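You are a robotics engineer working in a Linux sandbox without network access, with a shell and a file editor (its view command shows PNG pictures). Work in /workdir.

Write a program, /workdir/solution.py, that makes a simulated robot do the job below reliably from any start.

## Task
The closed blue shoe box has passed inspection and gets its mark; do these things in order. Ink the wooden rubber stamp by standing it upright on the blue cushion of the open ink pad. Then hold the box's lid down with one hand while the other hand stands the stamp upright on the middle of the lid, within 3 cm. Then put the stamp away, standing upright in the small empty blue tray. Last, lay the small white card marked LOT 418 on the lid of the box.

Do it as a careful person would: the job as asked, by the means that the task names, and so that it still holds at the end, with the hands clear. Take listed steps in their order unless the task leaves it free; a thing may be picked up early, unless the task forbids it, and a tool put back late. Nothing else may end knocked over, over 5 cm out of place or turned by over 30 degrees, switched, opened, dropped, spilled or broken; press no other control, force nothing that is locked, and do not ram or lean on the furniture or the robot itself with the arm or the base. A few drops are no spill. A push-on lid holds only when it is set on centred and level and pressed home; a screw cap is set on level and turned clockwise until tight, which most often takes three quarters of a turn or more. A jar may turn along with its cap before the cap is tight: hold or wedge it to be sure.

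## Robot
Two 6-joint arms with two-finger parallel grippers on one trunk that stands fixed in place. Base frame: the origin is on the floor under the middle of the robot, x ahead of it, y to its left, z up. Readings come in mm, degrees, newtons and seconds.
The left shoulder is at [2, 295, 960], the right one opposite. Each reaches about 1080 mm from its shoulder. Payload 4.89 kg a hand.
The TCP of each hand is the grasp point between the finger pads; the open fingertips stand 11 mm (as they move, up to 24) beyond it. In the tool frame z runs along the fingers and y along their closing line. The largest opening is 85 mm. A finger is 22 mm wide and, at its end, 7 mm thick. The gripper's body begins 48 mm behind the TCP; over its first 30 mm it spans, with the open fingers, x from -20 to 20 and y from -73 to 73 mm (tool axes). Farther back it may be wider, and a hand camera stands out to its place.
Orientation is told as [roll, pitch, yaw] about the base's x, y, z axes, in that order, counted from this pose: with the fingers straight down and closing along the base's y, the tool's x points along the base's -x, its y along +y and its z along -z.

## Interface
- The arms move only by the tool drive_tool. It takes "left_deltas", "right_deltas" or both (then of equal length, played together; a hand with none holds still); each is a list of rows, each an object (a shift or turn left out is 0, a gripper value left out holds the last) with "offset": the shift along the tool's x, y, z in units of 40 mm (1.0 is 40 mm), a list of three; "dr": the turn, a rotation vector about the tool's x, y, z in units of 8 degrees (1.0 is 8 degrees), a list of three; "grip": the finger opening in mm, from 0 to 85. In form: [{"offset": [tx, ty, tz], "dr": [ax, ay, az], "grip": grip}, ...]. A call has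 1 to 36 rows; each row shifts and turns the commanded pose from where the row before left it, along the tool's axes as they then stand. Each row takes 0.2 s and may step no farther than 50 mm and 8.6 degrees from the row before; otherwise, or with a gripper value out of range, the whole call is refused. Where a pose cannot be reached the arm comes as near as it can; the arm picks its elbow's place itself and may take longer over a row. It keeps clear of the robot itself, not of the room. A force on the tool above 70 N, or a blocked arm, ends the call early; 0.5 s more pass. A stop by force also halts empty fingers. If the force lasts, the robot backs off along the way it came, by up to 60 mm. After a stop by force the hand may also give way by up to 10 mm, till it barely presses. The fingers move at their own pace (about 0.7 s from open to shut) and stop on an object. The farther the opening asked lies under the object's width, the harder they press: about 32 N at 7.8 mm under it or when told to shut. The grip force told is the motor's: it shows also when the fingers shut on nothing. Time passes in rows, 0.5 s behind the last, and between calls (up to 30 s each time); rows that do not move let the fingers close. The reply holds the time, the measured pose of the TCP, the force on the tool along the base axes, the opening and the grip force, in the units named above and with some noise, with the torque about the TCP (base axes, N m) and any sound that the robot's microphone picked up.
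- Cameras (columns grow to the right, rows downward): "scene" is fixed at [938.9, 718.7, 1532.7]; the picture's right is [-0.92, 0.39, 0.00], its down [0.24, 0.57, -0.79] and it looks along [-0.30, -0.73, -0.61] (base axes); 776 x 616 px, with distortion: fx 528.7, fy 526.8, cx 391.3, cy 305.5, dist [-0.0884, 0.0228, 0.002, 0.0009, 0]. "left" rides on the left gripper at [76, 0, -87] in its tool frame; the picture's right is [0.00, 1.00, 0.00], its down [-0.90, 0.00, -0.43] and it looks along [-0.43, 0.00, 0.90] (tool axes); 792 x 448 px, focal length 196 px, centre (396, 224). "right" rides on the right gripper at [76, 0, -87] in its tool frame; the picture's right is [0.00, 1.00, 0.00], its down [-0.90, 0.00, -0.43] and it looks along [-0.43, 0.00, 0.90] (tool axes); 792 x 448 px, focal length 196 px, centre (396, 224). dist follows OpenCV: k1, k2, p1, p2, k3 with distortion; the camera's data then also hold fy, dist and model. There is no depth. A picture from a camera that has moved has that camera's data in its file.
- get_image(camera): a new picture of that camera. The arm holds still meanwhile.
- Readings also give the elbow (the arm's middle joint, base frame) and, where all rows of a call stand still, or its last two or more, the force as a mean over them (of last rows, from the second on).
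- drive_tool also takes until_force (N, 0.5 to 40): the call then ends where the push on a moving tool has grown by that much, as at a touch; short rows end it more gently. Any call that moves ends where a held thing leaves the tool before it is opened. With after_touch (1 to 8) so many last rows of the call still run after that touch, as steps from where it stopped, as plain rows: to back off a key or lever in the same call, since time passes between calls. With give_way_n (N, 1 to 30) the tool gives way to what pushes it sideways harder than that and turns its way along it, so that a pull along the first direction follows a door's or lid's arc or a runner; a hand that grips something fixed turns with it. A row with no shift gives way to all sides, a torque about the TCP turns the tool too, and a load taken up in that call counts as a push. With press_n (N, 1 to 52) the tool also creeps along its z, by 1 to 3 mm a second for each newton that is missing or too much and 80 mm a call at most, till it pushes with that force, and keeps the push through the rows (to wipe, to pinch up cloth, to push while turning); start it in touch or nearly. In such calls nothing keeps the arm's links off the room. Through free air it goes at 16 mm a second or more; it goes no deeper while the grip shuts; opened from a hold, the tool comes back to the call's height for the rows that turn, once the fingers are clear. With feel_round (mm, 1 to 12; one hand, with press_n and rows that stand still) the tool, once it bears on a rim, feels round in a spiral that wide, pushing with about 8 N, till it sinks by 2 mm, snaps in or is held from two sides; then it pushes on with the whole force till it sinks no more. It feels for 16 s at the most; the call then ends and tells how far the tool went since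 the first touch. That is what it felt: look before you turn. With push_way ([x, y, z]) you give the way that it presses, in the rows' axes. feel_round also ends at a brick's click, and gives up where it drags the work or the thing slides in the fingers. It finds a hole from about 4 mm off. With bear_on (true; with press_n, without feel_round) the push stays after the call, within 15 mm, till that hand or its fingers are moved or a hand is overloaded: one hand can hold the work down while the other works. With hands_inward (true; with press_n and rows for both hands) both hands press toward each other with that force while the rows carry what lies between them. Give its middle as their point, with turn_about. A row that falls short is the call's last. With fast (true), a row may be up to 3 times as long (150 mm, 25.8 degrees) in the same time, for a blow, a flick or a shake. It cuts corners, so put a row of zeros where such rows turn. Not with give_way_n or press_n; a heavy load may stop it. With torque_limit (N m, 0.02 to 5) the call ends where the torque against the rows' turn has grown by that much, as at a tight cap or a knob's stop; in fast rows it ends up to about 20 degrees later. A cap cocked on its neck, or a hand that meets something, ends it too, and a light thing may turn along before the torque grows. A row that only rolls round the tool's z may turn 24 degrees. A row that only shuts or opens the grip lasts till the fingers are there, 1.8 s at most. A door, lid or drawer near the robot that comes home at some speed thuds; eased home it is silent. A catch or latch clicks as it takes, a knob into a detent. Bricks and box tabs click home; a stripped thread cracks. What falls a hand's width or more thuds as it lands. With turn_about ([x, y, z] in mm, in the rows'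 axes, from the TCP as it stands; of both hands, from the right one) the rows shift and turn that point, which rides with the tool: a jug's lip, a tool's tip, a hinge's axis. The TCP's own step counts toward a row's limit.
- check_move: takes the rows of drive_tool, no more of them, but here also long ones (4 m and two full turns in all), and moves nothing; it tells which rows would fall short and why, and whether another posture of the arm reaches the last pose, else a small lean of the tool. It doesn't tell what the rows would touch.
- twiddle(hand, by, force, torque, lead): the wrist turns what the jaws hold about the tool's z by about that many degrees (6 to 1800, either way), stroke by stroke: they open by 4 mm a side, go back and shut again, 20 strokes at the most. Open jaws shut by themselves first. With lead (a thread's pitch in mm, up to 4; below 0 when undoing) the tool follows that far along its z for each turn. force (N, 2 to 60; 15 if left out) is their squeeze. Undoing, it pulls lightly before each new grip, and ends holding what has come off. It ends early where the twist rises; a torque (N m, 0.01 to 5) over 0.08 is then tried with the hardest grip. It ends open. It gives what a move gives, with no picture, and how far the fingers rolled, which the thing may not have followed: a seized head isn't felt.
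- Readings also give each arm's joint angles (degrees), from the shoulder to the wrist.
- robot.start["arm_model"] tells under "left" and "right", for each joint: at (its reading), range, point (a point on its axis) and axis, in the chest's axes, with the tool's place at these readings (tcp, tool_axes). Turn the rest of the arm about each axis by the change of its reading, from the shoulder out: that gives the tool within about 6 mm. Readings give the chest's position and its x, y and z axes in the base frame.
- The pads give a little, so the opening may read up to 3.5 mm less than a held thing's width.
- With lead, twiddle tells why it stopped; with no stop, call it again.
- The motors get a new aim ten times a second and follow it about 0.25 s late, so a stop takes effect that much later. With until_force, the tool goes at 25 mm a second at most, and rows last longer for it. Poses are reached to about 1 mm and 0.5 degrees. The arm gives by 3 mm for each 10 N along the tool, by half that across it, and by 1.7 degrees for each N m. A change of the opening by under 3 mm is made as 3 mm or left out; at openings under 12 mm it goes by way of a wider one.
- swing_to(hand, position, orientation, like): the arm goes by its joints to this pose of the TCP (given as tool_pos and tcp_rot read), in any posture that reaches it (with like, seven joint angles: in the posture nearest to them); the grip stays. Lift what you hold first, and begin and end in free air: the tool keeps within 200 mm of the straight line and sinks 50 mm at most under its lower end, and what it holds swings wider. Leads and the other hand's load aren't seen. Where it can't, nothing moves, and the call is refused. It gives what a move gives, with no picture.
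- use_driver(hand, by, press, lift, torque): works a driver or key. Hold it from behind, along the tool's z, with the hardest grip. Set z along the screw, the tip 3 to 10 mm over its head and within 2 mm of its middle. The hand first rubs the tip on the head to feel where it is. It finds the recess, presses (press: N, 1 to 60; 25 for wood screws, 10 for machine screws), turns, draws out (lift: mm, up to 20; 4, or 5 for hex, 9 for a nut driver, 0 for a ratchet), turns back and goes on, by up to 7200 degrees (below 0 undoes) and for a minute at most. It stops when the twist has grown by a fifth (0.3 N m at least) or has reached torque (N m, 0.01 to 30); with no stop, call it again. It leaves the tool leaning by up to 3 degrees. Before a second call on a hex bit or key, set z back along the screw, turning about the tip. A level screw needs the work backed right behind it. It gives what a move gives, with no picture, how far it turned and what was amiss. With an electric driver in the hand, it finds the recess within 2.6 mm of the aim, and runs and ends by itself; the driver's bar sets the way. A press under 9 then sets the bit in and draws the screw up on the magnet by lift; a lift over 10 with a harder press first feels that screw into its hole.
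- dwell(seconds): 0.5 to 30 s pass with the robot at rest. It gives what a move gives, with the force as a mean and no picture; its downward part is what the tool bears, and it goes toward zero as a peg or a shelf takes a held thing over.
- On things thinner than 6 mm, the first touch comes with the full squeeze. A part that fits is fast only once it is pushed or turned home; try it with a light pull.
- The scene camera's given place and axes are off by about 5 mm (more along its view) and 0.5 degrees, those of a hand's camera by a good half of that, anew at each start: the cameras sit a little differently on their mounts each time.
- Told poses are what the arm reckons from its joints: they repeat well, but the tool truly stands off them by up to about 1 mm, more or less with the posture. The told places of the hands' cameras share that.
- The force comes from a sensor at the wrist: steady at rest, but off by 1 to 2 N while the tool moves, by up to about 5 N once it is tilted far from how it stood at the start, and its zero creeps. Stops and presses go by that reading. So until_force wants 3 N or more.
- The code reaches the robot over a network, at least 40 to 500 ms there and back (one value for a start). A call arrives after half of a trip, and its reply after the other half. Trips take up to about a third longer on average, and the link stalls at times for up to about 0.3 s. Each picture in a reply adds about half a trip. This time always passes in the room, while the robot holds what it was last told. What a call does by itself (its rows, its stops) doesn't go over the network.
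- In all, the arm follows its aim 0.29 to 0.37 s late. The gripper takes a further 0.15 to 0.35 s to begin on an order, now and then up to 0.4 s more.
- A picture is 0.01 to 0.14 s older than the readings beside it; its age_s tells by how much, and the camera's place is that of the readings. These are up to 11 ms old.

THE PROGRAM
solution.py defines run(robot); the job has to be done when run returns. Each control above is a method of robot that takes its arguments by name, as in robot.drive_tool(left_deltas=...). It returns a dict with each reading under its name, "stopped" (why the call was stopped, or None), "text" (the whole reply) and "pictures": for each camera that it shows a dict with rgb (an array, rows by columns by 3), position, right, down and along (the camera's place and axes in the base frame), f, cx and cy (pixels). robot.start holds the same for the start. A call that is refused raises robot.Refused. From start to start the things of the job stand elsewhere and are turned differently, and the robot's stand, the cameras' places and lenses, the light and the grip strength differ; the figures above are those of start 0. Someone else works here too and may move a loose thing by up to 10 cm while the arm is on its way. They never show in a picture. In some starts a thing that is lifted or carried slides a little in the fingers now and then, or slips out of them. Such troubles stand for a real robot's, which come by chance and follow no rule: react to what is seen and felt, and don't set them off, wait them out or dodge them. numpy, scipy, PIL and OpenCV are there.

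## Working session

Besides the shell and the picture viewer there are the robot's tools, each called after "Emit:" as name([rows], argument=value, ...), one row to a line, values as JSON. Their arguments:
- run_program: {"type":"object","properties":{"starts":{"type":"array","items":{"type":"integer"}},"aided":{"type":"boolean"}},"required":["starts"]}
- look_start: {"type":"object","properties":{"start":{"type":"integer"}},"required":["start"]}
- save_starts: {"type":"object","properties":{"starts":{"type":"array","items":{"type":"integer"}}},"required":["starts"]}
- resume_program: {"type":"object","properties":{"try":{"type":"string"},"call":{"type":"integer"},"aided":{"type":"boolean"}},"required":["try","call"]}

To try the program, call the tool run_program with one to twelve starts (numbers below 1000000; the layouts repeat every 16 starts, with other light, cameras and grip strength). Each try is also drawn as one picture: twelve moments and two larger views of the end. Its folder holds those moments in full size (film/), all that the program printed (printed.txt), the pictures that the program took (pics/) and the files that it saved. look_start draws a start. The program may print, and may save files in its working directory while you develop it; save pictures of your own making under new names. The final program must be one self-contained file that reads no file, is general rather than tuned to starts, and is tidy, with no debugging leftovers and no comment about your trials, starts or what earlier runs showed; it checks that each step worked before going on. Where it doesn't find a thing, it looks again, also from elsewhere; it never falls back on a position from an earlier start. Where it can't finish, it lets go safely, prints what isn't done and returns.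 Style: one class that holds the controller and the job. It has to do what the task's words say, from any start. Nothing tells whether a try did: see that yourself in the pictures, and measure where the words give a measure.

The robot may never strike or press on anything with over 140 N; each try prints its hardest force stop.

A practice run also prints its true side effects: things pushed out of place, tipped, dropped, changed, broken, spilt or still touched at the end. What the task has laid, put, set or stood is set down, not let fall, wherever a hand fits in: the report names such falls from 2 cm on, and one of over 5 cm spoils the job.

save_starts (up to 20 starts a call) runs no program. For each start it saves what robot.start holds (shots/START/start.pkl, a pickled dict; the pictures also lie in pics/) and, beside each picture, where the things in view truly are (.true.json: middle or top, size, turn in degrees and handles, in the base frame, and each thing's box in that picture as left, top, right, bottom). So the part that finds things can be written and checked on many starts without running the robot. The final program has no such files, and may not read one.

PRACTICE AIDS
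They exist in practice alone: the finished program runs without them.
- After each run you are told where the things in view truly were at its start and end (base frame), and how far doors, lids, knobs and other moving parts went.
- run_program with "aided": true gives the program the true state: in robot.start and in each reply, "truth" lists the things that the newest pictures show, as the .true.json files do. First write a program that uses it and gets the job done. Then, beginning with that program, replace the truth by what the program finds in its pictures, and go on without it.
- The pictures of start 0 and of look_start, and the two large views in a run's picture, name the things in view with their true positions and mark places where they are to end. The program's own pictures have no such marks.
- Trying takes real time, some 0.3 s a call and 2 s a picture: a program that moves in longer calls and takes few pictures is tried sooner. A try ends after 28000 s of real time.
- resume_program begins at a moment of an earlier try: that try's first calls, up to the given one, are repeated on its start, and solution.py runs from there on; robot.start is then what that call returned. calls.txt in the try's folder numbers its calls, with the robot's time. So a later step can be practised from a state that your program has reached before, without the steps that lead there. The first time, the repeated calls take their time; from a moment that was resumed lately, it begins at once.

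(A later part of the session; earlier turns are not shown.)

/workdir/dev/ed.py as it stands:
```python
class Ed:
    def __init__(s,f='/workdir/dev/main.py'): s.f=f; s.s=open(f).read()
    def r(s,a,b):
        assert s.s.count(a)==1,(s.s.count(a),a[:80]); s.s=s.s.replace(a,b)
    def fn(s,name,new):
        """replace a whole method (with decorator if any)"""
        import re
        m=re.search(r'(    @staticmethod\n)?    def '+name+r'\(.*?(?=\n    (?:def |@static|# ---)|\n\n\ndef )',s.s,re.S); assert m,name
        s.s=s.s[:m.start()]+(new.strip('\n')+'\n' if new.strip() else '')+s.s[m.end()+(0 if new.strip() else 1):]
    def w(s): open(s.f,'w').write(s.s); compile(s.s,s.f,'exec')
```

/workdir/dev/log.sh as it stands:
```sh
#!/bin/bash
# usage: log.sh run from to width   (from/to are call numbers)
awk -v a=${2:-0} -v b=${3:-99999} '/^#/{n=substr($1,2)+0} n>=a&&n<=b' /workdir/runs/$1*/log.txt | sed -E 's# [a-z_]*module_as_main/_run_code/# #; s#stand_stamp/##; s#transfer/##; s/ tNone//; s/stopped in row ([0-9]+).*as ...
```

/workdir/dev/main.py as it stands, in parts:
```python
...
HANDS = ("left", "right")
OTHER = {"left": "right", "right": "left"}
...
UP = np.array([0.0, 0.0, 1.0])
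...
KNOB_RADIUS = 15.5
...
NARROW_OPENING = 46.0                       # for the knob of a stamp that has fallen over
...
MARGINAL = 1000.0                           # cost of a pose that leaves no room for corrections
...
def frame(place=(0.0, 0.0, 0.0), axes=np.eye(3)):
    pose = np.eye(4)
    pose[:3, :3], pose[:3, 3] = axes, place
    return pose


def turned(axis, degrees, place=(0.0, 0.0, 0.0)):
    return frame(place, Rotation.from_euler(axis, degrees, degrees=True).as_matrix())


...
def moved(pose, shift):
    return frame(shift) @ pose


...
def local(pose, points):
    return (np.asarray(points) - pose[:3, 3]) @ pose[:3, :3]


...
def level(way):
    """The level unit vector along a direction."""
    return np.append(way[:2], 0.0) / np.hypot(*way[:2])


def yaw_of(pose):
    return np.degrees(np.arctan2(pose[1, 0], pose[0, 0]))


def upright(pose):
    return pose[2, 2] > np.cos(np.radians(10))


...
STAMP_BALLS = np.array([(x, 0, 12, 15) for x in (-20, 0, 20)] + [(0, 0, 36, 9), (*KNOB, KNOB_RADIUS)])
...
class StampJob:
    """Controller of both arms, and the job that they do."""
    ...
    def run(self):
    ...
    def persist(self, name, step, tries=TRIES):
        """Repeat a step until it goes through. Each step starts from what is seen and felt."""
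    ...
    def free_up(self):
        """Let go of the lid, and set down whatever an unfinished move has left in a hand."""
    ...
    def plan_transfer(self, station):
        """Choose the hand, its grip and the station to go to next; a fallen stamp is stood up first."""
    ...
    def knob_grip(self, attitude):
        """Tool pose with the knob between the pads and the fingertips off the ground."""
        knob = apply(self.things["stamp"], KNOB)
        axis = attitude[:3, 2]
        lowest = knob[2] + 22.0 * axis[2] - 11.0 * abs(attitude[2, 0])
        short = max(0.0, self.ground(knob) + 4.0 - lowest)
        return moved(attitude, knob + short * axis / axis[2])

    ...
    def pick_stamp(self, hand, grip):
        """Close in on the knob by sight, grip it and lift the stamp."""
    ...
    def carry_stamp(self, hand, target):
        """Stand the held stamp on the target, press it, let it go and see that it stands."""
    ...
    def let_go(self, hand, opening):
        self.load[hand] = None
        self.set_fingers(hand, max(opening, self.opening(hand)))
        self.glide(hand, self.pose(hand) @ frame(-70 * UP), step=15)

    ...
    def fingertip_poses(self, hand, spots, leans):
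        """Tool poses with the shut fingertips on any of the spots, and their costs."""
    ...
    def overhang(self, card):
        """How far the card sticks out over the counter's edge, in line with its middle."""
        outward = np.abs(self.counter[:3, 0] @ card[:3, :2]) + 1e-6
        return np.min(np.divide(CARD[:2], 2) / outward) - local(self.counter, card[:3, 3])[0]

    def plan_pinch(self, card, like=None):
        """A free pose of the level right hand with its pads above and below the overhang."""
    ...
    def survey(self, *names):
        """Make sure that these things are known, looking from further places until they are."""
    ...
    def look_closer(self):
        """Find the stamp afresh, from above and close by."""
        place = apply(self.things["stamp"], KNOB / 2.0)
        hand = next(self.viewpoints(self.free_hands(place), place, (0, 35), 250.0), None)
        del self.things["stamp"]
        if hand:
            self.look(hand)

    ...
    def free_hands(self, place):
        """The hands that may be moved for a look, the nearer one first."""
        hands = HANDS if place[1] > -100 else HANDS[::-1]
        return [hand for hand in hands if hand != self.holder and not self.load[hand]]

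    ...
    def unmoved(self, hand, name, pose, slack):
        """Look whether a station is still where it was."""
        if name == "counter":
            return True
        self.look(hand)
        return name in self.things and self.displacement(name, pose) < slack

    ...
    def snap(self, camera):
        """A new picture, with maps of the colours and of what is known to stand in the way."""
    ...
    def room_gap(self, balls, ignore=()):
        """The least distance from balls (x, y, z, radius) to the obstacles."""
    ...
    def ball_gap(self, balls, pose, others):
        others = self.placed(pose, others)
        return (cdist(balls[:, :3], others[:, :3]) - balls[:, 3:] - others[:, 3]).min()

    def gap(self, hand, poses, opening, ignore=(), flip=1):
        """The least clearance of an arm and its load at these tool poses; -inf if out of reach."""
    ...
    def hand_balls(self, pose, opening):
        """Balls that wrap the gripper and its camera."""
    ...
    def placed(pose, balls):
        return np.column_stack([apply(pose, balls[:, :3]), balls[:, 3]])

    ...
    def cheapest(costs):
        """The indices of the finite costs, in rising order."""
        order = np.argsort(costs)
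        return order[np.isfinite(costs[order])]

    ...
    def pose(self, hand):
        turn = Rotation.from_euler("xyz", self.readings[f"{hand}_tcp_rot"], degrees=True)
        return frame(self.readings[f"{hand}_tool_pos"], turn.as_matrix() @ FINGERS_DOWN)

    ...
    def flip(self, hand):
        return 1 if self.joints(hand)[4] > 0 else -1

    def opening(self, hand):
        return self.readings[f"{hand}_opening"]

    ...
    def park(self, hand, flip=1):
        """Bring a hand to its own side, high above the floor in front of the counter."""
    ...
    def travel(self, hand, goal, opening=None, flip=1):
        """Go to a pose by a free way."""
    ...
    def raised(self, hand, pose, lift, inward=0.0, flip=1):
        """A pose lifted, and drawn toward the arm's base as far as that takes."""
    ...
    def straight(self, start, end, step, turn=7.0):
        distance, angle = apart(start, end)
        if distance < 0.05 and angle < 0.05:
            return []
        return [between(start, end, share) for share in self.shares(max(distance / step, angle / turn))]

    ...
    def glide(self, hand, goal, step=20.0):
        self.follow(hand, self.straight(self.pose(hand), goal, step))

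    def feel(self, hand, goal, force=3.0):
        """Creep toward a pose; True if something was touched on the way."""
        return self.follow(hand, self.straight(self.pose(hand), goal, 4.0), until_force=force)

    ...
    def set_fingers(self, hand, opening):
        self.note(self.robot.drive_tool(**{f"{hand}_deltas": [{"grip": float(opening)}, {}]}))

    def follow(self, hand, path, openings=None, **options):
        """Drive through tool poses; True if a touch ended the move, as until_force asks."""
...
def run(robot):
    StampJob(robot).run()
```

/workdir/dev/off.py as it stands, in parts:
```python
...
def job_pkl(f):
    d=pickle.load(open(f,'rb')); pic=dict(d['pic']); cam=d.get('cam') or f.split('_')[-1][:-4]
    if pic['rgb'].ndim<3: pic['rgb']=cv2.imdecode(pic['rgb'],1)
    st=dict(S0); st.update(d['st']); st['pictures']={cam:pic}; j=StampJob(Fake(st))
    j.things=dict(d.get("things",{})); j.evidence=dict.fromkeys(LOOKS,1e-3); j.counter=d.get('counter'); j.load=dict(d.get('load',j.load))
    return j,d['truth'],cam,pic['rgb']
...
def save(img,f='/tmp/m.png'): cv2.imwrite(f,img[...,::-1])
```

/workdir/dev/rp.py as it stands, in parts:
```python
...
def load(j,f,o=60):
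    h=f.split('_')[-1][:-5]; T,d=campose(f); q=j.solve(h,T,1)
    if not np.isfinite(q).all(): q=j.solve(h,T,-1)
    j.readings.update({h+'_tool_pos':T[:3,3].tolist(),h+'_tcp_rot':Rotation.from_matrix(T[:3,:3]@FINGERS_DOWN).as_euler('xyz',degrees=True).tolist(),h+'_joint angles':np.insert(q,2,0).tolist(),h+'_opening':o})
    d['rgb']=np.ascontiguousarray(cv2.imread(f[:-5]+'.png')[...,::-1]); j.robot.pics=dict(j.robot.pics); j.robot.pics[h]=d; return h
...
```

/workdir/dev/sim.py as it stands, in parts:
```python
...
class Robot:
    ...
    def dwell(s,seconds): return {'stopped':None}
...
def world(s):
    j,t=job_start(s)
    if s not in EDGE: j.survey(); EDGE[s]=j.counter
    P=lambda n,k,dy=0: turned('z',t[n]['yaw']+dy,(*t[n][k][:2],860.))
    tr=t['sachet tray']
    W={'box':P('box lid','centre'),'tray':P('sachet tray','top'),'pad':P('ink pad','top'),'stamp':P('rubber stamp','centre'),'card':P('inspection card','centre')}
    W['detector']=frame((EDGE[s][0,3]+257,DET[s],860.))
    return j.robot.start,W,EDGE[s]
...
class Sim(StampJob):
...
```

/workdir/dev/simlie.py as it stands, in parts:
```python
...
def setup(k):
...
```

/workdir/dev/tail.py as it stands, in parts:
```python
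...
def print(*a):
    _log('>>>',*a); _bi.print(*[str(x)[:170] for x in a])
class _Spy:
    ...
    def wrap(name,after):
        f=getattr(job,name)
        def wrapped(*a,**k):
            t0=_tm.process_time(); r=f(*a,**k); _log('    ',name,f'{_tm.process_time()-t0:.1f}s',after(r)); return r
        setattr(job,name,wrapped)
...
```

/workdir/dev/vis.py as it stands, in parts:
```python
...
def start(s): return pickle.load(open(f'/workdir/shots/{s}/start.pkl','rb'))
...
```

Emit:
run_program(starts=[43,44,45,46,47,48,49,50], aided=true)

```text
start 43: the program ran to its end; ended at 369 s after 154 calls; force stops 0; side effects: none; picture: runs/014_start43/film.png
truly, at the start (base frame, mm): rubber stamp middle [683.0, 109.0, 899.0], turned 0.0 degrees; ink pad top [864.0, 29.0, 874.0], turned -51.0 degrees; box lid middle [746.0, -195.0, 972.0], turned -168.0 degrees; sachet tray top [888.0, 266.0, 863.0], turned -59.0 degrees; inspection card middle [652.0, 193.0, 860.0], turned -102.0 degrees; shoe box middle [746.0, -195.0, 923.0], turned -168.0 degrees
truly, at the end (base frame, mm): rubber stamp middle [888.0, 267.0, 903.0], turned 175.0 degrees; ink pad top [864.0, 29.0, 874.0], turned -51.0 degrees; box lid middle [746.0, -195.0, 972.0], turned -168.0 degrees; sachet tray top [888.0, 266.0, 863.0], turned -59.0 degrees; inspection card middle [741.0, -197.0, 990.0], turned -113.0 degrees; shoe box middle [746.0, -195.0, 923.0], turned -168.0 degrees
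truly, parts that move: spray bottle trigger turns from 0 (shut) to 20 (open) degrees: -0 at the start, -0 to -0 on the way, -0 at the end; top packing bench drawer slides from 0 (shut) to 495 (open) mm: 0 at the start, 0 to 0 on the way, 0 at the end
done: inking the stamp
stamping the lid: TEST DROP stamp left at [785.0, -117.0, 1014.0]
done: stamping the lid
putting the stamp away: TEST DROP stamp left at [799.0, -21.0, 1008.0]
done: putting the stamp away
done: laying the card on the lid

start 44: the program ran to its end; ended at 297 s after 136 calls; force stops 0; side effects: none; picture: runs/014_start44/film.png
truly, at the start (base frame, mm): rubber stamp middle [721.0, 125.0, 899.0], turned 0.0 degrees; ink pad top [856.0, 0.0, 874.0], turned -112.0 degrees; box lid middle [772.0, -341.0, 972.0], turned -160.0 degrees; sachet tray top [655.0, 309.0, 863.0], turned -28.0 degrees; inspection card middle [677.0, -23.0, 860.0], turned 70.0 degrees; sachet tray middle [655.0, 309.0, 875.0], turned 62.0 degrees; shoe box middle [772.0, -341.0, 923.0], turned -160.0 degrees
truly, at the end (base frame, mm): rubber stamp middle [650.0, 313.0, 903.0], turned -75.0 degrees; ink pad top [856.0, 0.0, 874.0], turned -112.0 degrees; box lid middle [772.0, -341.0, 972.0], turned -160.0 degrees; sachet tray top [655.0, 309.0, 863.0], turned -28.0 degrees; inspection card middle [766.0, -342.0, 990.0], turned 71.0 degrees; shoe box middle [772.0, -341.0, 923.0], turned -160.0 degrees; sachet tray middle [655.0, 309.0, 875.0], turned 62.0 degrees
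truly, parts that move: spray bottle trigger turns from 0 (shut) to 20 (open) degrees: -0 at the start, -0 to -0 on the way, -0 at the end; left bench cupboard door turns from 0 (shut) to 108 (open) degrees: 0 at the start, 0 to 0 on the way, 0 at the end
done: inking the stamp
done: stamping the lid
putting the stamp away: TEST DROP stamp right at [703.0, 37.0, 908.0]
done: putting the stamp away
done: laying the card on the lid

start 45: the program ran to its end; ended at 356 s after 168 calls; force stops 0; side effects: none; picture: runs/014_start45/film.png
truly, at the start (base frame, mm): rubber stamp middle [866.0, 168.0, 899.0], turned 0.0 degrees; ink pad top [925.0, 77.0, 874.0], turned -97.0 degrees; box lid middle [790.0, -232.0, 972.0], turned -118.0 degrees; sachet tray top [894.0, 316.0, 863.0], turned 114.0 degrees; inspection card middle [677.0, 103.0, 860.0], turned 88.0 degrees
truly, at the end (base frame, mm): rubber stamp middle [892.0, 320.0, 903.0], turned 1.0 degrees; ink pad top [925.0, 77.0, 874.0], turned -97.0 degrees; box lid middle [790.0, -232.0, 972.0], turned -118.0 degrees; sachet tray top [892.0, 319.0, 863.0], turned 113.0 degrees; inspection card middle [792.0, -231.0, 990.0], turned 84.0 degrees; shoe box middle [790.0, -232.0, 923.0], turned -118.0 degrees
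truly, parts that move: spray bottle trigger turns from 0 (shut) to 20 (open) degrees: -0 at the start, -0 to -0 on the way, -0 at the end; top packing bench drawer slides from 0 (shut) to 495 (open) mm: 0 at the start, 0 to 0 on the way, 0 at the end; detector switch turns from 0 (shut) to 90 (open) degrees: 0 at the start, 0 to 0 on the way, 0 at the end; second packing bench drawer slides from 0 (shut) to 495 (open) mm: 0 at the start, 0 to 0 on the way, 0 at the end; left bench cupboard door turns from 0 (shut) to 108 (open) degrees: 0 at the start, 0 to 0 on the way, 0 at the end
done: inking the stamp
done: stamping the lid
putting the stamp away: TEST DROP stamp left at [884.0, 278.0, 906.0]
putting the stamp away: TEST DROP stamp left at [841.0, 52.0, 942.0]
done: putting the stamp away
done: laying the card on the lid

start 46: the program ran to its end; ended at 254 s after 130 calls; force stops 0; side effects: none; picture: runs/014_start46/film.png
truly, at the start (base frame, mm): rubber stamp middle [782.0, 62.0, 899.0], turned 0.0 degrees; ink pad top [929.0, 52.0, 874.0], turned -113.0 degrees; box lid middle [758.0, -236.0, 972.0], turned 47.0 degrees; sachet tray top [976.0, 341.0, 863.0], turned -69.0 degrees; inspection card middle [675.0, 144.0, 860.0], turned 116.0 degrees
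truly, at the end (base frame, mm): rubber stamp middle [977.0, 344.0, 903.0], turned 79.0 degrees; ink pad top [929.0, 52.0, 874.0], turned -113.0 degrees; box lid middle [758.0, -236.0, 972.0], turned 47.0 degrees; sachet tray top [976.0, 341.0, 863.0], turned -69.0 degrees; inspection card middle [758.0, -228.0, 990.0], turned 102.0 degrees; shoe box middle [758.0, -236.0, 923.0], turned 47.0 degrees
truly, parts that move: spray bottle trigger turns from 0 (shut) to 20 (open) degrees: -0 at the start, -0 to -0 on the way, -0 at the end; left bench cupboard door turns from 0 (shut) to 108 (open) degrees: 0 at the start, 0 to 0 on the way, 0 at the end
done: inking the stamp
stamping the lid: TEST DROP stamp left at [800.0, -158.0, 1015.0]
done: stamping the lid
done: putting the stamp away
done: laying the card on the lid

start 47: the program ran to its end; ended at 363 s after 176 calls; force stops 0; side effects: none; picture: runs/014_start47/film.png
truly, at the start (base frame, mm): rubber stamp middle [753.0, 117.0, 899.0], turned 0.0 degrees; ink pad top [922.0, 85.0, 874.0], turned 24.0 degrees; box lid middle [779.0, -200.0, 972.0], turned -88.0 degrees; sachet tray top [791.0, 346.0, 863.0], turned -79.0 degrees; inspection card middle [720.0, 50.0, 860.0], turned 0.0 degrees; shoe box middle [779.0, -200.0, 923.0], turned -88.0 degrees
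truly, at the end (base frame, mm): rubber stamp middle [790.0, 345.0, 903.0], turned -65.0 degrees; ink pad top [921.0, 85.0, 874.0], turned 24.0 degrees; box lid middle [780.0, -205.0, 972.0], turned -90.0 degrees; sachet tray top [791.0, 346.0, 863.0], turned -79.0 degrees; inspection card middle [777.0, -203.0, 990.0], turned -3.0 degrees; shoe box middle [780.0, -205.0, 923.0], turned -90.0 degrees
truly, parts that move: spray bottle trigger turns from 0 (shut) to 20 (open) degrees: -0 at the start, -0 to -0 on the way, -0 at the end; left bench cupboard door turns from 0 (shut) to 108 (open) degrees: 0 at the start, 0 to 0 on the way, 0 at the end
done: inking the stamp
stamping the lid: TEST DROP stamp left at [871.0, -7.0, 1014.0]
stamping the lid: TEST DROP stamp left at [770.0, -115.0, 1015.0]
done: stamping the lid
done: putting the stamp away
done: laying the card on the lid

start 48: the program ran to its end; ended at 309 s after 137 calls; force stops 0; side effects: none; picture: runs/014_start48/film.png
truly, at the start (base frame, mm): rubber stamp middle [894.0, 282.0, 899.0], turned 0.0 degrees; ink pad top [962.0, 57.0, 874.0], turned 36.0 degrees; box lid middle [755.0, -243.0, 972.0], turned 98.0 degrees; sachet tray top [709.0, 269.0, 863.0], turned -161.0 degrees; inspection card middle [702.0, -4.0, 860.0], turned -93.0 degrees; shoe box middle [755.0, -243.0, 923.0], turned 98.0 degrees
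truly, at the end (base frame, mm): rubber stamp middle [706.0, 265.0, 903.0], turned 46.0 degrees; ink pad top [962.0, 57.0, 874.0], turned 36.0 degrees; box lid middle [755.0, -243.0, 972.0], turned 98.0 degrees; sachet tray top [709.0, 269.0, 863.0], turned -161.0 degrees; inspection card middle [742.0, -246.0, 990.0], turned -90.0 degrees; shoe box middle [755.0, -243.0, 923.0], turned 98.0 degrees; sachet tray middle [709.0, 269.0, 875.0], turned -71.0 degrees
truly, parts that move: spray bottle trigger turns from 0 (shut) to 20 (open) degrees: -0 at the start, -0 to -0 on the way, -0 at the end; left bench cupboard door turns from 0 (shut) to 108 (open) degrees: 0 at the start, 0 to 0 on the way, 0 at the end
done: inking the stamp
done: stamping the lid
putting the stamp away: TEST DROP stamp right at [752.0, -231.0, 1014.0]
done: putting the stamp away
done: laying the card on the lid

start 49: the program ran to its end; ended at 249 s after 118 calls; force stops 0; side effects: stamp tipped; picture: runs/014_start49/film.png
truly, at the start (base frame, mm): rubber stamp middle [814.0, 200.0, 899.0], turned 0.0 degrees; ink pad top [945.0, 52.0, 874.0], turned -41.0 degrees; box lid middle [777.0, -208.0, 972.0], turned 172.0 degrees; sachet tray top [953.0, 357.0, 863.0], turned 135.0 degrees; inspection card middle [676.0, 143.0, 860.0], turned -20.0 degrees
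truly, at the end (base frame, mm): rubber stamp middle [969.0, 239.0, 876.0], turned -30.0 degrees; ink pad top [945.0, 52.0, 874.0], turned -41.0 degrees; box lid middle [777.0, -208.0, 972.0], turned 172.0 degrees; sachet tray top [953.0, 357.0, 863.0], turned 135.0 degrees; inspection card middle [676.0, 143.0, 860.0], turned -20.0 degrees; shoe box middle [777.0, -208.0, 923.0], turned 172.0 degrees
truly, parts that move: spray bottle trigger turns from 0 (shut) to 20 (open) degrees: -0 at the start, -0 to -0 on the way, -0 at the end; top packing bench drawer slides from 0 (shut) to 495 (open) mm: 0 at the start, 0 to 0 on the way, 0 at the end
done: inking the stamp
done: stamping the lid
putting the stamp away: TEST DROP stamp left at [903.0, 198.0, 908.0]
putting the stamp away: the fingers met something on their way to the knob
putting the stamp away: the fingers met something on their way to the knob
putting the stamp away: the fingers met something on their way to the knob
putting the stamp away: the fingers met something on their way to the knob
putting the stamp away: the fingers met something on their way to the knob
putting the stamp away: the fingers met something on their way to the knob
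putting the stamp away: the fingers met something on their way to the knob
not done: putting the stamp away, laying the card on the lid

start 50: the program ran to its end; ended at 254 s after 127 calls; force stops 0; side effects: none; picture: runs/014_start50/film.png
truly, at the start (base frame, mm): rubber stamp middle [746.0, 203.0, 899.0], turned 0.0 degrees; ink pad top [893.0, 99.0, 874.0], turned -134.0 degrees; box lid middle [755.0, -217.0, 972.0], turned 0.0 degrees; sachet tray top [842.0, 332.0, 863.0], turned -68.0 degrees; inspection card middle [613.0, 167.0, 860.0], turned -98.0 degrees; shoe box middle [755.0, -217.0, 923.0], turned 0.0 degrees
truly, at the end (base frame, mm): rubber stamp middle [840.0, 332.0, 903.0], turned 104.0 degrees; ink pad top [893.0, 99.0, 874.0], turned -134.0 degrees; box lid middle [755.0, -217.0, 972.0], turned 0.0 degrees; sachet tray top [842.0, 332.0, 863.0], turned -68.0 degrees; inspection card middle [755.0, -214.0, 990.0], turned -109.0 degrees; shoe box middle [755.0, -217.0, 923.0], turned 0.0 degrees
truly, parts that move: spray bottle trigger turns from 0 (shut) to 20 (open) degrees: -0 at the start, -0 to -0 on the way, -0 at the end; left bench cupboard door turns from 0 (shut) to 108 (open) degrees: 0 at the start, 0 to 0 on the way, 0 at the end
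done: inking the stamp
stamping the lid: TEST DROP stamp left at [770.0, -172.0, 1014.0]
done: stamping the lid
done: putting the stamp away
done: laying the card on the lid
```

```bash
cd /workdir/dev; grep -n ">>>" ../runs/014_start49/log.txt | head -5; ./log.sh 014_start49 62 86 230; grep -h "truth:" ../runs/014*/log.txt | cut -c1-250
```

```text
35:>>> done: inking the stamp
75:>>> done: stamping the lid
93:>>> putting the stamp away: TEST DROP stamp left at [903.0, 198.0, 908.0]
117:>>> putting the stamp away: the fingers met something on their way to the knob
126:>>> putting the stamp away: the fingers met something on their way to the knob
#62 t141.0 /lower_stamp/travel/dropping/set_fingers  l 2r p[903.5,198.3,969.7] F[-0.4,-0.5,-0.4] o39.6 q[1,42,72,145,73,154] 
#63 t142.8 carry_stamp/lower_stamp/travel/dropping  
#64 t144.1 amp/lower_stamp/travel/dropping/dropping  l 2r p[890.8,205.5,990.4] F[-0.1,-0.4,-0.9] o39.6 q[0,39,74,144,72,154] 
#65 t146.0 /lower_stamp/travel/dropping/set_fingers  l 2r p[890.8,205.4,990.2] F[-0.1,-0.4,-1] o0.0 q[0,39,74,144,72,154] 
>>> putting the stamp away: TEST DROP stamp left at [903,198,908]
#66 survey left 
     look 0.5s box d(-4,3,-0deg); tray d(-0,-3,0deg); pad d(-1,-2,0deg); stamp d(-1,-3,-0deg) true[967,240,876] tilt89 up0.0
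#67 t148.8 survey/look_closer/viewpoints/dropping  l 5r p[868.8,255.2,1000.8] F[-0.1,-0.8,-0.3] o0.0 q[0,35,77,141,82,167] 
#68 survey/look_closer left 
     look 0.5s tray d(-1,-4,1deg); pad d(-0,-2,0deg); stamp d(-0,-2,-1deg) true[967,240,876] tilt89 up0.0
#69 an_spot_card/find_card/see_card left 
     see_card 0.6s False m-/- 
#70 an_spot_card/find_card/see_card right 
     see_card 0.7s False m-/- 
#71 plan_spot_card/find_card scene 
#72 t156.4 /spot_card/find_card/viewpoints/dropping  l 13r p[518.7,237.9,1008.3] F[0.2,-0.3,-0.8] o0.0 q[-9,-8,145,180,62,153] 
#73 an_spot_card/find_card/see_card left 
     see_card 1.1s True m.66/-/.88/-/.88/.88 card d(-0,-2,0deg) true[676,143,860] edge 628.9 over 8.9
     plan_transfer 3.5s ('left','counter',[-40,170,0])
#74 t160.5 pick_stamp/travel/set_fingers  l 2r p[519,238,1008.3] F[0.1,-0.4,-0.9] o46.4 q[-9,-8,145,180,62,153] 
#75 t168.6 pick_stamp/travel/dropping  l 36r p[967.2,266.6,961.3] F[0.1,-0.4,0.3] o46.4 q[-1,64,21,93,83,-36] 
#76 t170.1 pick_stamp/travel/dropping  l 3r p[967.3,267.3,956.6] F[0.2,-0.4,-0.1] o46.4 q[0,65,18,91,84,-40] 
#77 pick_stamp/confirm_stamp/see_stamp left 
     look 0.2s box d(-4,3,-0deg); tray d(-1,-2,1deg); stamp d(0,-0,-0deg) true[967,240,876] tilt89 up0.0
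#78 t172.3 pick_stamp/glide/dropping  l 3r p[972,265.2,927.6] F[0,-0.3,-0.2] o46.4 q[0,66,22,95,83,-40] 
#79 t175.3 pick_stamp/feel/dropping  l 15r p[975.4,262,903.1] F[-0.2,-0.5,0.9] o46.4 q[0,67,23,98,83,-40] TOUCH11
#80 t176.6 pick_stamp/let_go/set_fingers  l 2r p[975.5,262.1,903.1] F[-0.3,-0.5,0.5] o46.4 q[0,67,23,98,83,-40] 
#81 t179.1 pick_stamp/let_go/glide/dropping  l 8r p[966.4,270,971.8] F[-0.1,-0.5,-0.2] o46.4 q[-1,65,17,90,83,-40] 
>>> putting the stamp away: the fingers met something on their way to the knob
     plan_transfer 0.5s ('left','counter',[-40,170,0])
#82 t180.9 pick_stamp/travel/dropping  l 2r p[967.7,269,956.4] F[-0.2,-0.3,0.4] o46.4 q[-1,66,18,91,83,-40] 
#83 pick_stamp/confirm_stamp/see_stamp left 
     look 0.2s box d(-4,4,0deg); tray d(-1,-1,1deg); stamp d(0,-1,0deg) true[967,240,876] tilt89 up0.0
#84 t183.0 pick_stamp/glide/dropping  l 3r p[971.9,264.9,927.2] F[-0.1,0.1,0.2] o46.4 q[0,66,22,95,84,-40] 
#85 t186.0 pick_stamp/feel/dropping  l 15r p[975.2,262.5,903.1] F[-0.2,-0.3,0.6] o46.4 q[0,67,23,98,84,-39] TOUCH11
#86 t187.3 pick_stamp/let_go/set_fingers  l 2r p[975.3,262.5,903.1] F[-0.5,-0.2,0.3] o46.4 q[0,67,23,98,84,-39] 
```

```bash
cd /workdir/dev; ./py -c "
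import pickle,glob
last=None
for f in sorted(glob.glob('../runs/014_start47/c*.pkl')):
    t=pickle.load(open(f,'rb'))['truth']; b=t.get('box lid'); s=t.get('rubber stamp')
    k=(b['centre'],b['yaw']) if b else None
    if k!=last: print(f[-18:],k,s['centre'],s.get('tilt'))
    last=k
"; grep -n ">>>" ../runs/014_start47/log.txt | cut -c1-150
```

```text
rt47/c001_left.pkl ([779.0, -200.0, 972.0], -88.0) [753.0, 117.0, 899.0] 0
rt47/c038_left.pkl ([780.0, -205.0, 972.0], -90.0) [832.0, 27.0, 876.0] 89
35:>>> done: inking the stamp
52:>>> stamping the lid: TEST DROP stamp left at [871.0, -7.0, 1014.0]
108:>>> stamping the lid: TEST DROP stamp left at [770.0, -115.0, 1015.0]
158:>>> done: stamping the lid
188:>>> done: putting the stamp away
247:>>> done: laying the card on the lid
```

```bash
cd /workdir/dev; ./py -c "
from off import *
ims=[]
for n in('068','077'):
    j,t,cam,rgb=job_pkl(f'../runs/014_start49/c{n}_left.pkl'); v=j.snap(cam); ims.append(rgb)
print(t['sachet tray'],t['rubber stamp'])
g=j.knob_grip(frame(axes=j.pose('left')[:3,:3])); print(g[:3,3], j.gap('left',[g@frame(-b*UP) for b in(0,)],46,('stamp','other arm','hollow')),[round(j.gap('left',[g@frame(-b*UP)],46,('stamp','other arm','hollow','counter')),1) for b in(0,10,20,30,35)])
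T=turned('z',t['sachet tray']['yaw'],(*t['sachet tray']['top'][:2],860)); print(local(j.things['tray'],j.hand_balls(g@frame(-22*UP),46)[[0,8,16,24],:3]).round(1))
save(np.vstack(ims))"; ./log.sh 014_start47 30 40 200
```

```text
{'name': 'sachet tray', 'top': [953.0, 357.0, 863.0], 'size': [120.0, 190.0], 'yaw': 135.0} {'name': 'rubber stamp', 'centre': [967.0, 240.0, 876.0], 'size': [62.0, 32.0, 78.0], 'yaw': -30.0, 'tilt': 89, 'foot_top_z': [859.0, 892.0], 'handles': [[978.0, 259.0, 876.0]]}
[977.03619863 259.31530422 887.53872738] 2.634805157470252 [np.float64(2.6), np.float64(4.3), np.float64(5.4), np.float64(9.0), np.float64(12.7)]
[[-74.5  24.6  33.3]
 [-78.5  76.5  33.1]
 [-86.3  23.7  35.3]
 [-90.2  75.6  35.2]]
#30 pick_stamp/confirm_stamp/see_stamp left 
     look 0.1s box d(-5,-4,-1deg); pad d(-3,-2,-0deg); stamp d(-4,0,-0deg) true[921,83,913]
#31 t66.1 pick_stamp/set_fingers  l 2r p[917,82.5,936.3] F[-0.2,2.2,0.5] o30.8 q[5,52,58,137,59,133] 
#32 t67.8 pick_stamp/glide/dropping  l 5r p[917.1,82.2,960] F[-0.3,1.8,-0.9] o30.8 q[5,51,57,134,59,133] 
#33 t71.5 carry_stamp/lower_stamp/travel/dropping  l 14r p[871.8,-7.1,1076.7] F[-0.6,1.9,-1.1] o30.8 q[12,46,50,123,60,136] 
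#34 t73.1 /lower_stamp/travel/dropping/set_fingers  l 2r p[871.8,-7.2,1076.7] F[-0.5,2,-0.7] o40.5 q[12,46,50,123,60,136]  heard: thud
#35 t74.7 carry_stamp/lower_stamp/travel/dropping  
#36 t75.8 amp/lower_stamp/travel/dropping/dropping  l 2r p[864.5,8.1,1095.9] F[-0.5,2.2,-0.4] o40.5 q[11,44,51,121,59,134] 
#37 t77.6 /lower_stamp/travel/dropping/set_fingers  l 2r p[864.5,8.1,1096] F[-0.3,2.2,-0.9] o0.0 q[11,44,51,121,59,134] 
>>> stamping the lid: TEST DROP stamp left at [871,-7,1014]
#38 survey left 
     look 0.1s box d(-4,1,1deg); pad d(-2,-2,-0deg)
#39 survey right 
     look 0.2s box d(-1,2,-0deg)
#40 t80.8 survey/viewpoints/dropping  l 9r p[747.1,147.9,1178.2] F[-0.3,0,-0.2] o0.0 q[9,22,66,107,83,160] 
```

View /tmp/m.png

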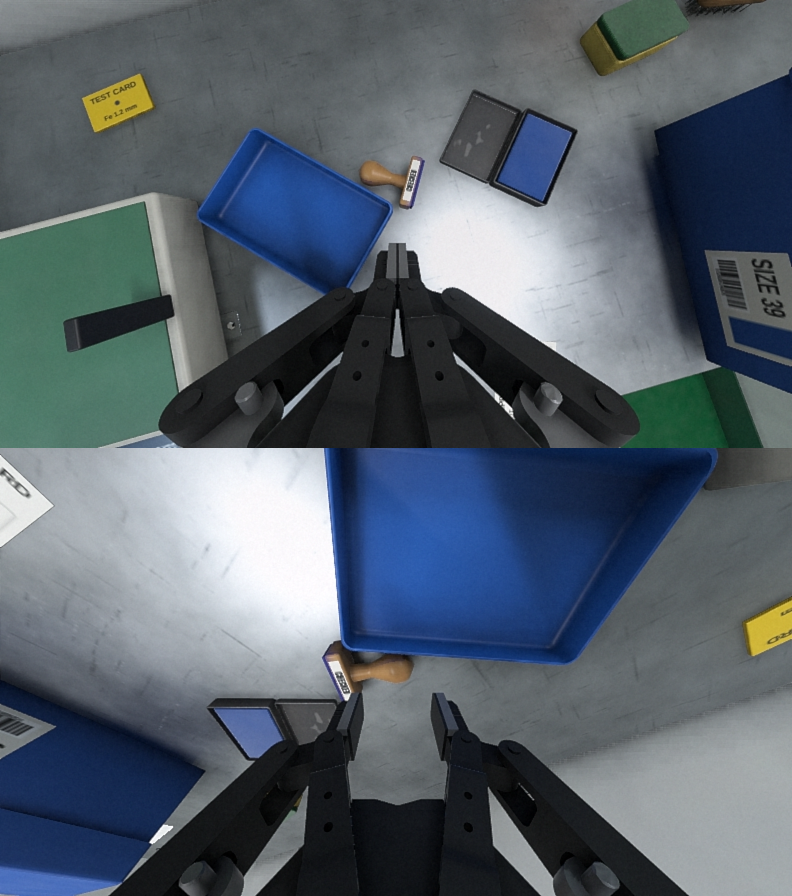

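```bash
cd /workdir/dev; cat > /tmp/e.py <<'EOF'
import sys; sys.path.insert(0,'/workdir/dev')
from ed import Ed
e=Ed()
e.r('''        self.holder = None     ''','''        self.failed_grips = []                  # tool poses from which the knob could not be taken
        self.holder = None     ''')
e.r('''        best, limit = None, MARGINAL
        for index in self.cheapest(costs):
            grip, cost = grips[index], costs[index]
''','''        for failed in self.failed_grips:
            alike = np.abs(np.sum(grips[:, :3, 1:3] * failed[:3, 1:3], axis=1)).min(axis=1) > np.cos(np.radians(20))
            costs += 100.0 * (alike & (np.linalg.norm(grips[:, :3, 3] - failed[:3, 3], axis=1) < 20))
        best, limit = None, MARGINAL
        for index in self.cheapest(costs):
            grip, cost = grips[index], costs[index]
''')
e.r('''            if gap < 1 or self.ball_gap(self.hand_balls(grip, 2 * KNOB_RADIUS), stamp, STAMP_BALLS[:3]) < 2:
''','''            fingers = np.vstack([self.hand_balls(grip, opening) for opening in (2 * KNOB_RADIUS, NARROW_OPENING)])
            if gap < 1 or self.ball_gap(fingers, stamp, STAMP_BALLS[:-1]) < 2:
''')
e.r('''        except RuntimeError:
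            self.let_go(hand, NARROW_OPENING)
''','''        except RuntimeError:
            self.failed_grips.append(grip)
            self.let_go(hand, NARROW_OPENING)
''')
e.w()
t=Ed('/workdir/dev/tail.py'); t.r("_tb.extract_stack()[-2].name=='carry_stamp'","_tb.extract_stack()[-3].name=='carry_stamp'"); t.w()
EOF
./py /tmp/e.py; time ./py simlie.py | cut -c1-170
```

```text
Still running in the background as job /tmp/bash_jobs.1000/9f11feedbeab (pid 6183).
```

```bash
cat /tmp/bash_jobs.1000/9f11feedbeab/stdout /tmp/bash_jobs.1000/9f11feedbeab/stderr
```

```text
1 free [999, -93, 876] ax-108  FAIL 1 15c 203r gap37 3s  9 inking the stamp: no grip on the stamp is in reach | not done: inking the stamp, stamping the lid, putting the 
2 tray [811, 273, 878] ax-70  OK   2 105c 956r gap42 9s l:s@0L l:s@0 l:s@14 r:s@130 l:s@3 r:c@130 0 
3 padlid [1037, 72, 878] ax-56  OK   3 107c 1076r gap43 6s l:s@0L l:s@0 l:s@14 r:s@130 r:s@3 r:c@130 0 
4 lid [780, -341, 1006] ax29 end OK   4 120c 1090r gap34 12s r:s@0L r:s@0 l:s@14 r:s@130 l:s@3 r:c@130 1 inking the stamp: the stamp is not where it was seen
10 lid [952, -175, 1006] ax54 end FAIL 10 14c 110r gap52 3s  9 inking the stamp: no grip on the stamp is in reach | not done: inking the stamp, stamping the lid, putting 
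11 bybox [968, -127, 876] ax-43  FAIL 11 16c 210r gap40 4s  9 inking the stamp: no grip on the stamp is in reach | not done: inking the stamp, stamping the lid, putting t
12 free [906, -154, 876] ax-165 end FAIL 12 14c 130r gap52 6s  9 inking the stamp: no grip on the stamp is in reach | not done: inking the stamp, stamping the lid, puttin
13 free [1012, 168, 876] ax-89  FAIL 13 14c 135r gap52 3s  9 inking the stamp: no grip on the stamp is in reach | not done: inking the stamp, stamping the lid, putting th
14 tray [1015, 349, 879] ax-50 end FAIL 14 14c 139r gap49 3s  9 inking the stamp: no grip on the stamp is in reach | not done: inking the stamp, stamping the lid, putting
16 lid [840, -237, 1006] ax35  OK   0 107c 982r gap40 11s r:s@0L l:s@0 l:s@14 l:s@130 r:s@3 r:c@130 0 
19 free [1011, 379, 876] ax67  OK   3 104c 998r gap37 6s l:s@0L l:s@0 l:s@14 r:s@130 r:s@3 r:c@130 0 
20 tray [990, 277, 878] ax7  OK   4 106c 989r gap30 8s l:s@0L l:s@0 r:s@14 r:s@130 l:s@3 r:c@130 0 
26 tray [1055, 430, 879] ax61 end FAIL 10 14c 144r gap52 2s  9 inking the stamp: no grip on the stamp is in reach | not done: inking the stamp, stamping the lid, putting 
48 free [945, 265, 876] ax20  OK   0 109c 1045r gap38 9s l:s@0L l:s@0 l:s@14 l:s@130 r:s@3 r:c@130 0 
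51 padlid [849, -34, 878] ax-77 end OK   3 106c 1036r gap35 7s l:s@0L l:s@0 r:s@14 r:s@130 r:s@3 r:c@130 0 
55 free [738, -128, 876] ax-100  OK   7 106c 974r gap45 12s r:s@0L l:s@0 l:s@14 l:s@130 l:s@3 r:c@130 0 
56 tray [806, 246, 878] ax39  FAIL 8 13c 122r gap52 8s  9 inking the stamp: no grip on the stamp is in reach | not done: inking the stamp, stamping the lid, putting the s
57 padlid [972, 61, 878] ax52  FAIL 9 15c 190r gap42 3s  9 inking the stamp: no grip on the stamp is in reach | not done: inking the stamp, stamping the lid, putting the 
60 free [625, -143, 876] ax-93  FAIL 12 7c 118r gap36 31s  9 inking the stamp: no free way for the left hand | not done: inking the stamp, stamping the lid, putting the s
62 tray [1048, 342, 878] ax14  OK   14 102c 971r gap49 7s l:s@0L l:s@0 l:s@14 l:s@130 l:s@3 r:c@130 0 
63 padlid [972, 184, 878] ax-18  OK   15 106c 1032r gap35 8s l:s@0L l:s@0 l:s@14 l:s@130 l:s@3 r:c@130 0 
66 free [899, -12, 876] ax30  OK   2 106c 975r gap42 11s r:s@0L r:s@0 l:s@14 l:s@130 l:s@3 r:c@130 0 
67 free [738, 139, 876] ax17  FAIL 3 71c 641r gap56 408s l:s@0 l:s@14 r:s@130 r:s@3 9 laying the card on the lid: no free way for the card to the counter's edge | not don
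68 tray [1013, 227, 879] ax1 end FAIL 4 14c 136r gap52 3s  9 inking the stamp: no grip on the stamp is in reach | not done: inking the stamp, stamping the lid, putting th
71 bybox [814, 9, 876] ax-80 end FAIL 7 16c 176r gap34 10s  9 inking the stamp: no grip on the stamp is in reach | not done: inking the stamp, stamping the lid, putting t
59 72

real	11m3.715s
user	15m51.744s
sys	0m0.477s
```

```bash
cd /workdir/dev; cat > t10.py <<'EOF'
from simlie import *
s,W,T,kind,_=setup(67)
class Stop(Exception): pass
def ps(self): raise Stop
orig=StampJob.plan_slide; StampJob.plan_slide=ps
st,W0,edge=world(s); j=Sim(st,W,edge,np.random.default_rng(67))
try: j.run()
except Stop: pass
StampJob.plan_slide=orig
for n in j.things: print(n,local(j.counter,j.things[n][:3,3]).round(),round(yaw_of(j.things[n])),local(j.counter,W[n][:3,3]).round())
card=j.things['card']; now=local(j.counter,card[:3,3])*(1,1,0)
ed=np.clip(j.overhang(card)+now[0]-34,13,24); print(ed,j.counter[:3,3])
ends=[np.array([ed,now[1]+side,0.]) for side in sorted(range(-300,301,20),key=abs)]
print([int(e[1]) for e in ends if j.plan_pinch(moved(card,j.counter[:3,:3]@(e-now))) is not None])
spot=card[:3,3]+7*j.counter[:3,0]+UP
for hand in HANDS:
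    tools,costs=j.fingertip_poses(hand,[spot],range(0,45,10)); o=j.cheapest(costs)
    G=[j.gap(hand,[tools[i],moved(tools[i],50*UP)],0.,('counter','other arm')) for i in o]
    print(hand,len(o),np.sort(G)[::-1][:8].round(1),np.sum(np.array(G)>10))
pickle.dump((j.things,j.readings),open('/tmp/j67.pkl','wb'))
EOF
./py t10.py; ./log.sh 009_start19 1 400 170 | grep -n -A3 -B1 "plan_slide"
```

```text
done: inking the stamp
done: stamping the lid
done: putting the stamp away
box [ 258. -303.    0.] -93 [ 258. -304.    0.]
tray [171. 268.   0.] 58 [170. 264.   0.]
pad [306.  10.   0.] -63 [307.   5.   0.]
detector [255. 619.   0.] -1 [252. 620.   0.]
card [179.  20.   0.] 91 [175.  18.   0.]
stamp [169. 259.   3.] 169 [ 49. 121.  16.]
13.0 [6.29064241e+02 1.82703598e-01 8.60000000e+02]
[19, 0, 39, -20, 59, -40, 79, -60, 99, -80, 119, -100, 139, -120, 159, -140, 179, -160, 199, -180, 219, -200, 239, -220, 259, -240, 279, -260, 299, -280, 319]
left 148 [7.4 7.4 6.6 6.6 6.1 6.1 5.3 5.3] 0
right 135 [7.4 7.4 6.6 6.6 6.1 6.1 5.3 5.3] 0
```

```bash
cd /workdir/dev; cat > /tmp/e.py <<'EOF'
import sys; sys.path.insert(0,'/workdir/dev')
from ed import Ed
e=Ed()
e.r('''        for spare, way in product((8.0, -3.0, -np.inf), ways):
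''','''        for (spare, room), way in product(((8.0, 10.0), (-3.0, 10.0), (-np.inf, 2.0)), ways):
''')
e.r('''                    if self.gap(hand, path, 0.0, ("counter", "other arm")) > 10:
''','''                    if self.gap(hand, path, 0.0, ("counter", "other arm")) > room:
''')
e.r('''        except RuntimeError:
            self.failed_grips.append(grip)
''','''        except RuntimeError:
''')
e.fn('stand_stamp','''
    def stand_stamp(self, station):
        """Stand the stamp on a station, by way of another one where one grip won't reach."""
        self.free_up()
        for _ in range(5):
            self.survey("box", "tray", "pad", "stamp")
            plan = self.plan_transfer(station)
            if plan is None:
                if not upright(self.things["stamp"]):
                    self.nudge_stamp()
                self.look_closer()
                continue
            self.park(OTHER[plan.hand])
            self.failed_grips.append(plan.grip)
            self.pick_stamp(plan.hand, plan.grip)
            self.failed_grips.clear()
            self.carry_stamp(plan.hand, plan.target)
            if plan.target == station:
                return
        raise RuntimeError("the stamp does not get within reach of its place")
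''')
e.r('''                    return plan.hand, plan.grip, target
        self.look_closer()
        raise RuntimeError("no grip on the stamp is in reach")
''','''                    return plan
        return None
''')
e.r('''hand=hand, grip=grip, placing=placing[1])''','''hand=hand, grip=grip, target=target, placing=placing[1])''')
e.r('''    def station_of_stamp(self):''','''    def nudge_stamp(self):
        """Push a fallen stamp that no grip reaches toward the open, with the shut fingertips."""
        hand, tool, shift = self.plan_nudge()
        self.park(OTHER[hand])
        self.travel(hand, moved(tool, 70 * UP), 0.0)
        if not self.unmoved(hand, "stamp", self.things["stamp"], 10.0):
            raise RuntimeError("the stamp is not where it was seen")
        self.feel(hand, tool)
        self.feel(hand, moved(self.pose(hand), shift))
        self.glide(hand, moved(self.pose(hand), -8.0 * level(shift)))
        self.glide(hand, self.raised(hand, self.pose(hand), 70.0), step=12)

    def plan_nudge(self):
        """Hand, tool pose beside the neck or knob, and a push that gives the knob room or brings it nearer."""
        body = self.placed(self.things["stamp"], STAMP_BALLS)
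        ground, passable = self.ground(body[-2, :3]), ("counter", "stamp", "hollow")
        pushes = []
        for ball, heading, run_up in product(body[-2:], range(0, 360, 20), (14.0, 22.0, 34.0)):
            way = turned("z", heading)[:3, 0]
            after, ahead = self.placed(frame(30.0 * way), body), ball[:3] + 70.0 * way
            if self.ground(ahead) == ground and local(self.counter, ahead)[0] > 30 and (
                    self.room_gap(after, passable) > min(0.0, self.room_gap(body, passable)) - 2.0):
                cost = (np.linalg.norm(after[-1, :2] - WORK_CENTRE) + 0.2 * run_up
                        - 2.0 * min(40.0, self.room_gap(after[-1:], passable)))
                spot = np.append((ball[:3] - (ball[3] + run_up) * way)[:2], ground + 7.0)
                pushes.append((cost, spot, (run_up + 22.0) * way))
        for _, spot, shift in sorted(pushes, key=lambda push: push[0]):
            for hand in self.free_hands(spot):
                tools, costs = self.fingertip_poses(hand, [spot], range(0, 60, 10))
                for tool in tools[self.cheapest(costs)]:
                    path = [tool, moved(tool, 35 * UP), moved(tool, 70 * UP), moved(tool, shift)]
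                    if self.ball_gap(self.hand_balls(tool, 0.0), frame(), body) > 2 and (
                            self.gap(hand, path, 0.0, ("stamp", "hollow", "other arm")) > 2):
                        return hand, tool, shift
        self.look_closer()
        raise RuntimeError("the fallen stamp is out of reach")

    def station_of_stamp(self):''')
e.r('''0.2 * np.hypot(spot[0, 3] - 700.0, spot[1, 3])''','''0.2 * np.linalg.norm(spot[:2, 3] - WORK_CENTRE)''')
e.r('''WORK_DEPTH = 430.0 ''','''WORK_CENTRE = np.array([700.0, 0.0])        # where both arms work with ease
WORK_DEPTH = 430.0 ''')
e.w()
t=Ed('/workdir/dev/tail.py')
t.r('''wrap('plan_transfer',lambda r:(r[0],r[2],Rotation.from_matrix(r[1][:3,:3]).as_euler('ZYZ',degrees=True).round().tolist()))''','''wrap('plan_transfer',lambda r:r and (r.hand,r.target,Rotation.from_matrix(r.grip[:3,:3]).as_euler('ZYZ',degrees=True).round().tolist()))
    wrap('plan_nudge',lambda r:(r[0],Rotation.from_matrix(r[1][:3,:3]).as_euler('ZYZ',degrees=True).round().tolist(),r[2].round().tolist()))''')
t.w()
s=Ed('/workdir/dev/sim.py')
s.r('''            if j.held[h]: j.true''','''            if until_force and not j.held[h] and j.opening(h)<5 and j.true['stamp'][2,2]<.8 and j.flip(h)>0:
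                g=j.ball_gap(j.hand_balls(T,0.),j.true['stamp'],STAMP_BALLS); d=(T[:3,3]-T0[:3,3])*(1,1,0)
                if g<0 and np.linalg.norm(d)>.5:
                    j.true['stamp']=moved(j.true['stamp'],d)
                    if j.events[-1:]!=['N']: j.events.append('N')
            if j.held[h]: j.true''')
s.w()
EOF
./py /tmp/e.py; time timeout 560 ./py simlie.py 1 10 11 12 13 14 26 56 57 60 68 71 | cut -c1-260
```

```text
1 free [999, -93, 876] ax-108  FAIL 1 22c 267r gap37 27s N 9 inking the stamp: the fallen stamp is out of reach | not done: inking the stamp, stamping the lid, putting the stamp away, laying the card on t
10 lid [952, -175, 1006] ax54 end OK   10 127c 1228r gap40 11s N r:s@0L r:s@0 l:s@14 l:s@130 l:s@3 r:c@130 0 
11 bybox [968, -127, 876] ax-43  FAIL 11 16c 210r gap40 29s  9 inking the stamp: the fallen stamp is out of reach | not done: inking the stamp, stamping the lid, putting the stamp away, laying the card on t
12 free [906, -154, 876] ax-165 end OK   12 119c 1175r gap41 11s N r:s@0L l:s@0 r:s@14 r:s@130 r:s@3 r:c@130 1 putting the stamp away: the stamp is not where it was seen
13 free [1012, 168, 876] ax-89  OK   13 100c 935r gap45 6s N l:s@0 l:s@14 l:s@130 l:s@3 r:c@130 0 
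14 tray [1015, 349, 879] ax-50 end OK   14 108c 1018r gap49 9s N l:s@0L l:s@0 l:s@14 l:s@130 l:s@3 r:c@130 0 
26 tray [1055, 430, 879] ax61 end OK   10 156c 1792r gap40 13s N l:s@0L l:s@0 l:s@14 l:s@130 l:s@3 r:c@130 2 inking the stamp: the stamp does not get within reach of its place | laying the card on the lid: the card is not between the fingers
56 tray [806, 246, 878] ax39  OK   8 100c 937r gap52 7s N l:s@0 r:s@14 r:s@130 r:s@3 r:c@130 0 
57 padlid [972, 61, 878] ax52  OK   9 125c 1156r gap42 10s N r:s@0L l:s@0 l:s@14 l:s@130 l:s@3 r:c@130 1 inking the stamp: the stamp does not get within reach of its place
60 free [625, -143, 876] ax-93  OK   12 100c 971r gap34 11s r:s@0 l:s@14 r:s@130 r:s@3 r:c@130 1 inking the stamp: no free way for the left hand
68 tray [1013, 227, 879] ax1 end OK   4 147c 1368r gap34 11s N l:s@0L l:s@0 r:s@14 r:s@130 l:s@3 r:c@130 3 inking the stamp: the stamp is not where it was seen | laying the card on the lid: the card is not between the fingers
71 bybox [814, 9, 876] ax-80 end OK   7 103c 998r gap34 14s N r:s@0 l:s@14 l:s@130 l:s@3 r:c@130 0 
10 12
real	1m23.857s
user	2m40.726s
sys	0m0.245s
```

```bash
cd /workdir/dev; cat > stress.py <<'EOF'


# ---- development only: open the fingers part way through every first carry, to practise the recovery
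_run0=run
def run(robot):
    rng=np.random.default_rng(int(abs(np.sum(robot.start['pictures']['scene']['position']))*1000))
    armed=[False]; follow=StampJob.follow
    def dropping(self,hand,path,*a,**k):
        if armed[0] and self.load[hand] and len(path)>=7 and not a and not k and _tb.extract_stack()[-2].name=='travel':
            armed[0]=False
            follow(self,hand,path[:rng.integers(2,len(path)-1)])
            at=(self.pose(hand)@self.load[hand][1])[:3,3].round().tolist()
            self.load[hand]=None; self.set_fingers(hand,50.0); self.robot.dwell(seconds=1.0)
            self.follow(hand,self.straight(self.pose(hand),self.pose(hand)@frame(-25*UP),45.0))
            self.set_fingers(hand,0.0)
            raise RuntimeError(f'TEST DROP {hand} at {at}')
        return follow(self,hand,path,*a,**k)
    StampJob.follow=dropping
    def job(self):
        for n,station in enumerate(('tray','pad','box','tray','pad','tray')):
            armed[0]=True
            if not self.persist(station,lambda: self.stand_stamp(station)): print('FAILED',n,station); return
        print('all recovered')
    StampJob.run=job
    _run0(robot)
EOF
cat main.py tail.py stress.py > ../solution.py
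```

```text
(no output)
```

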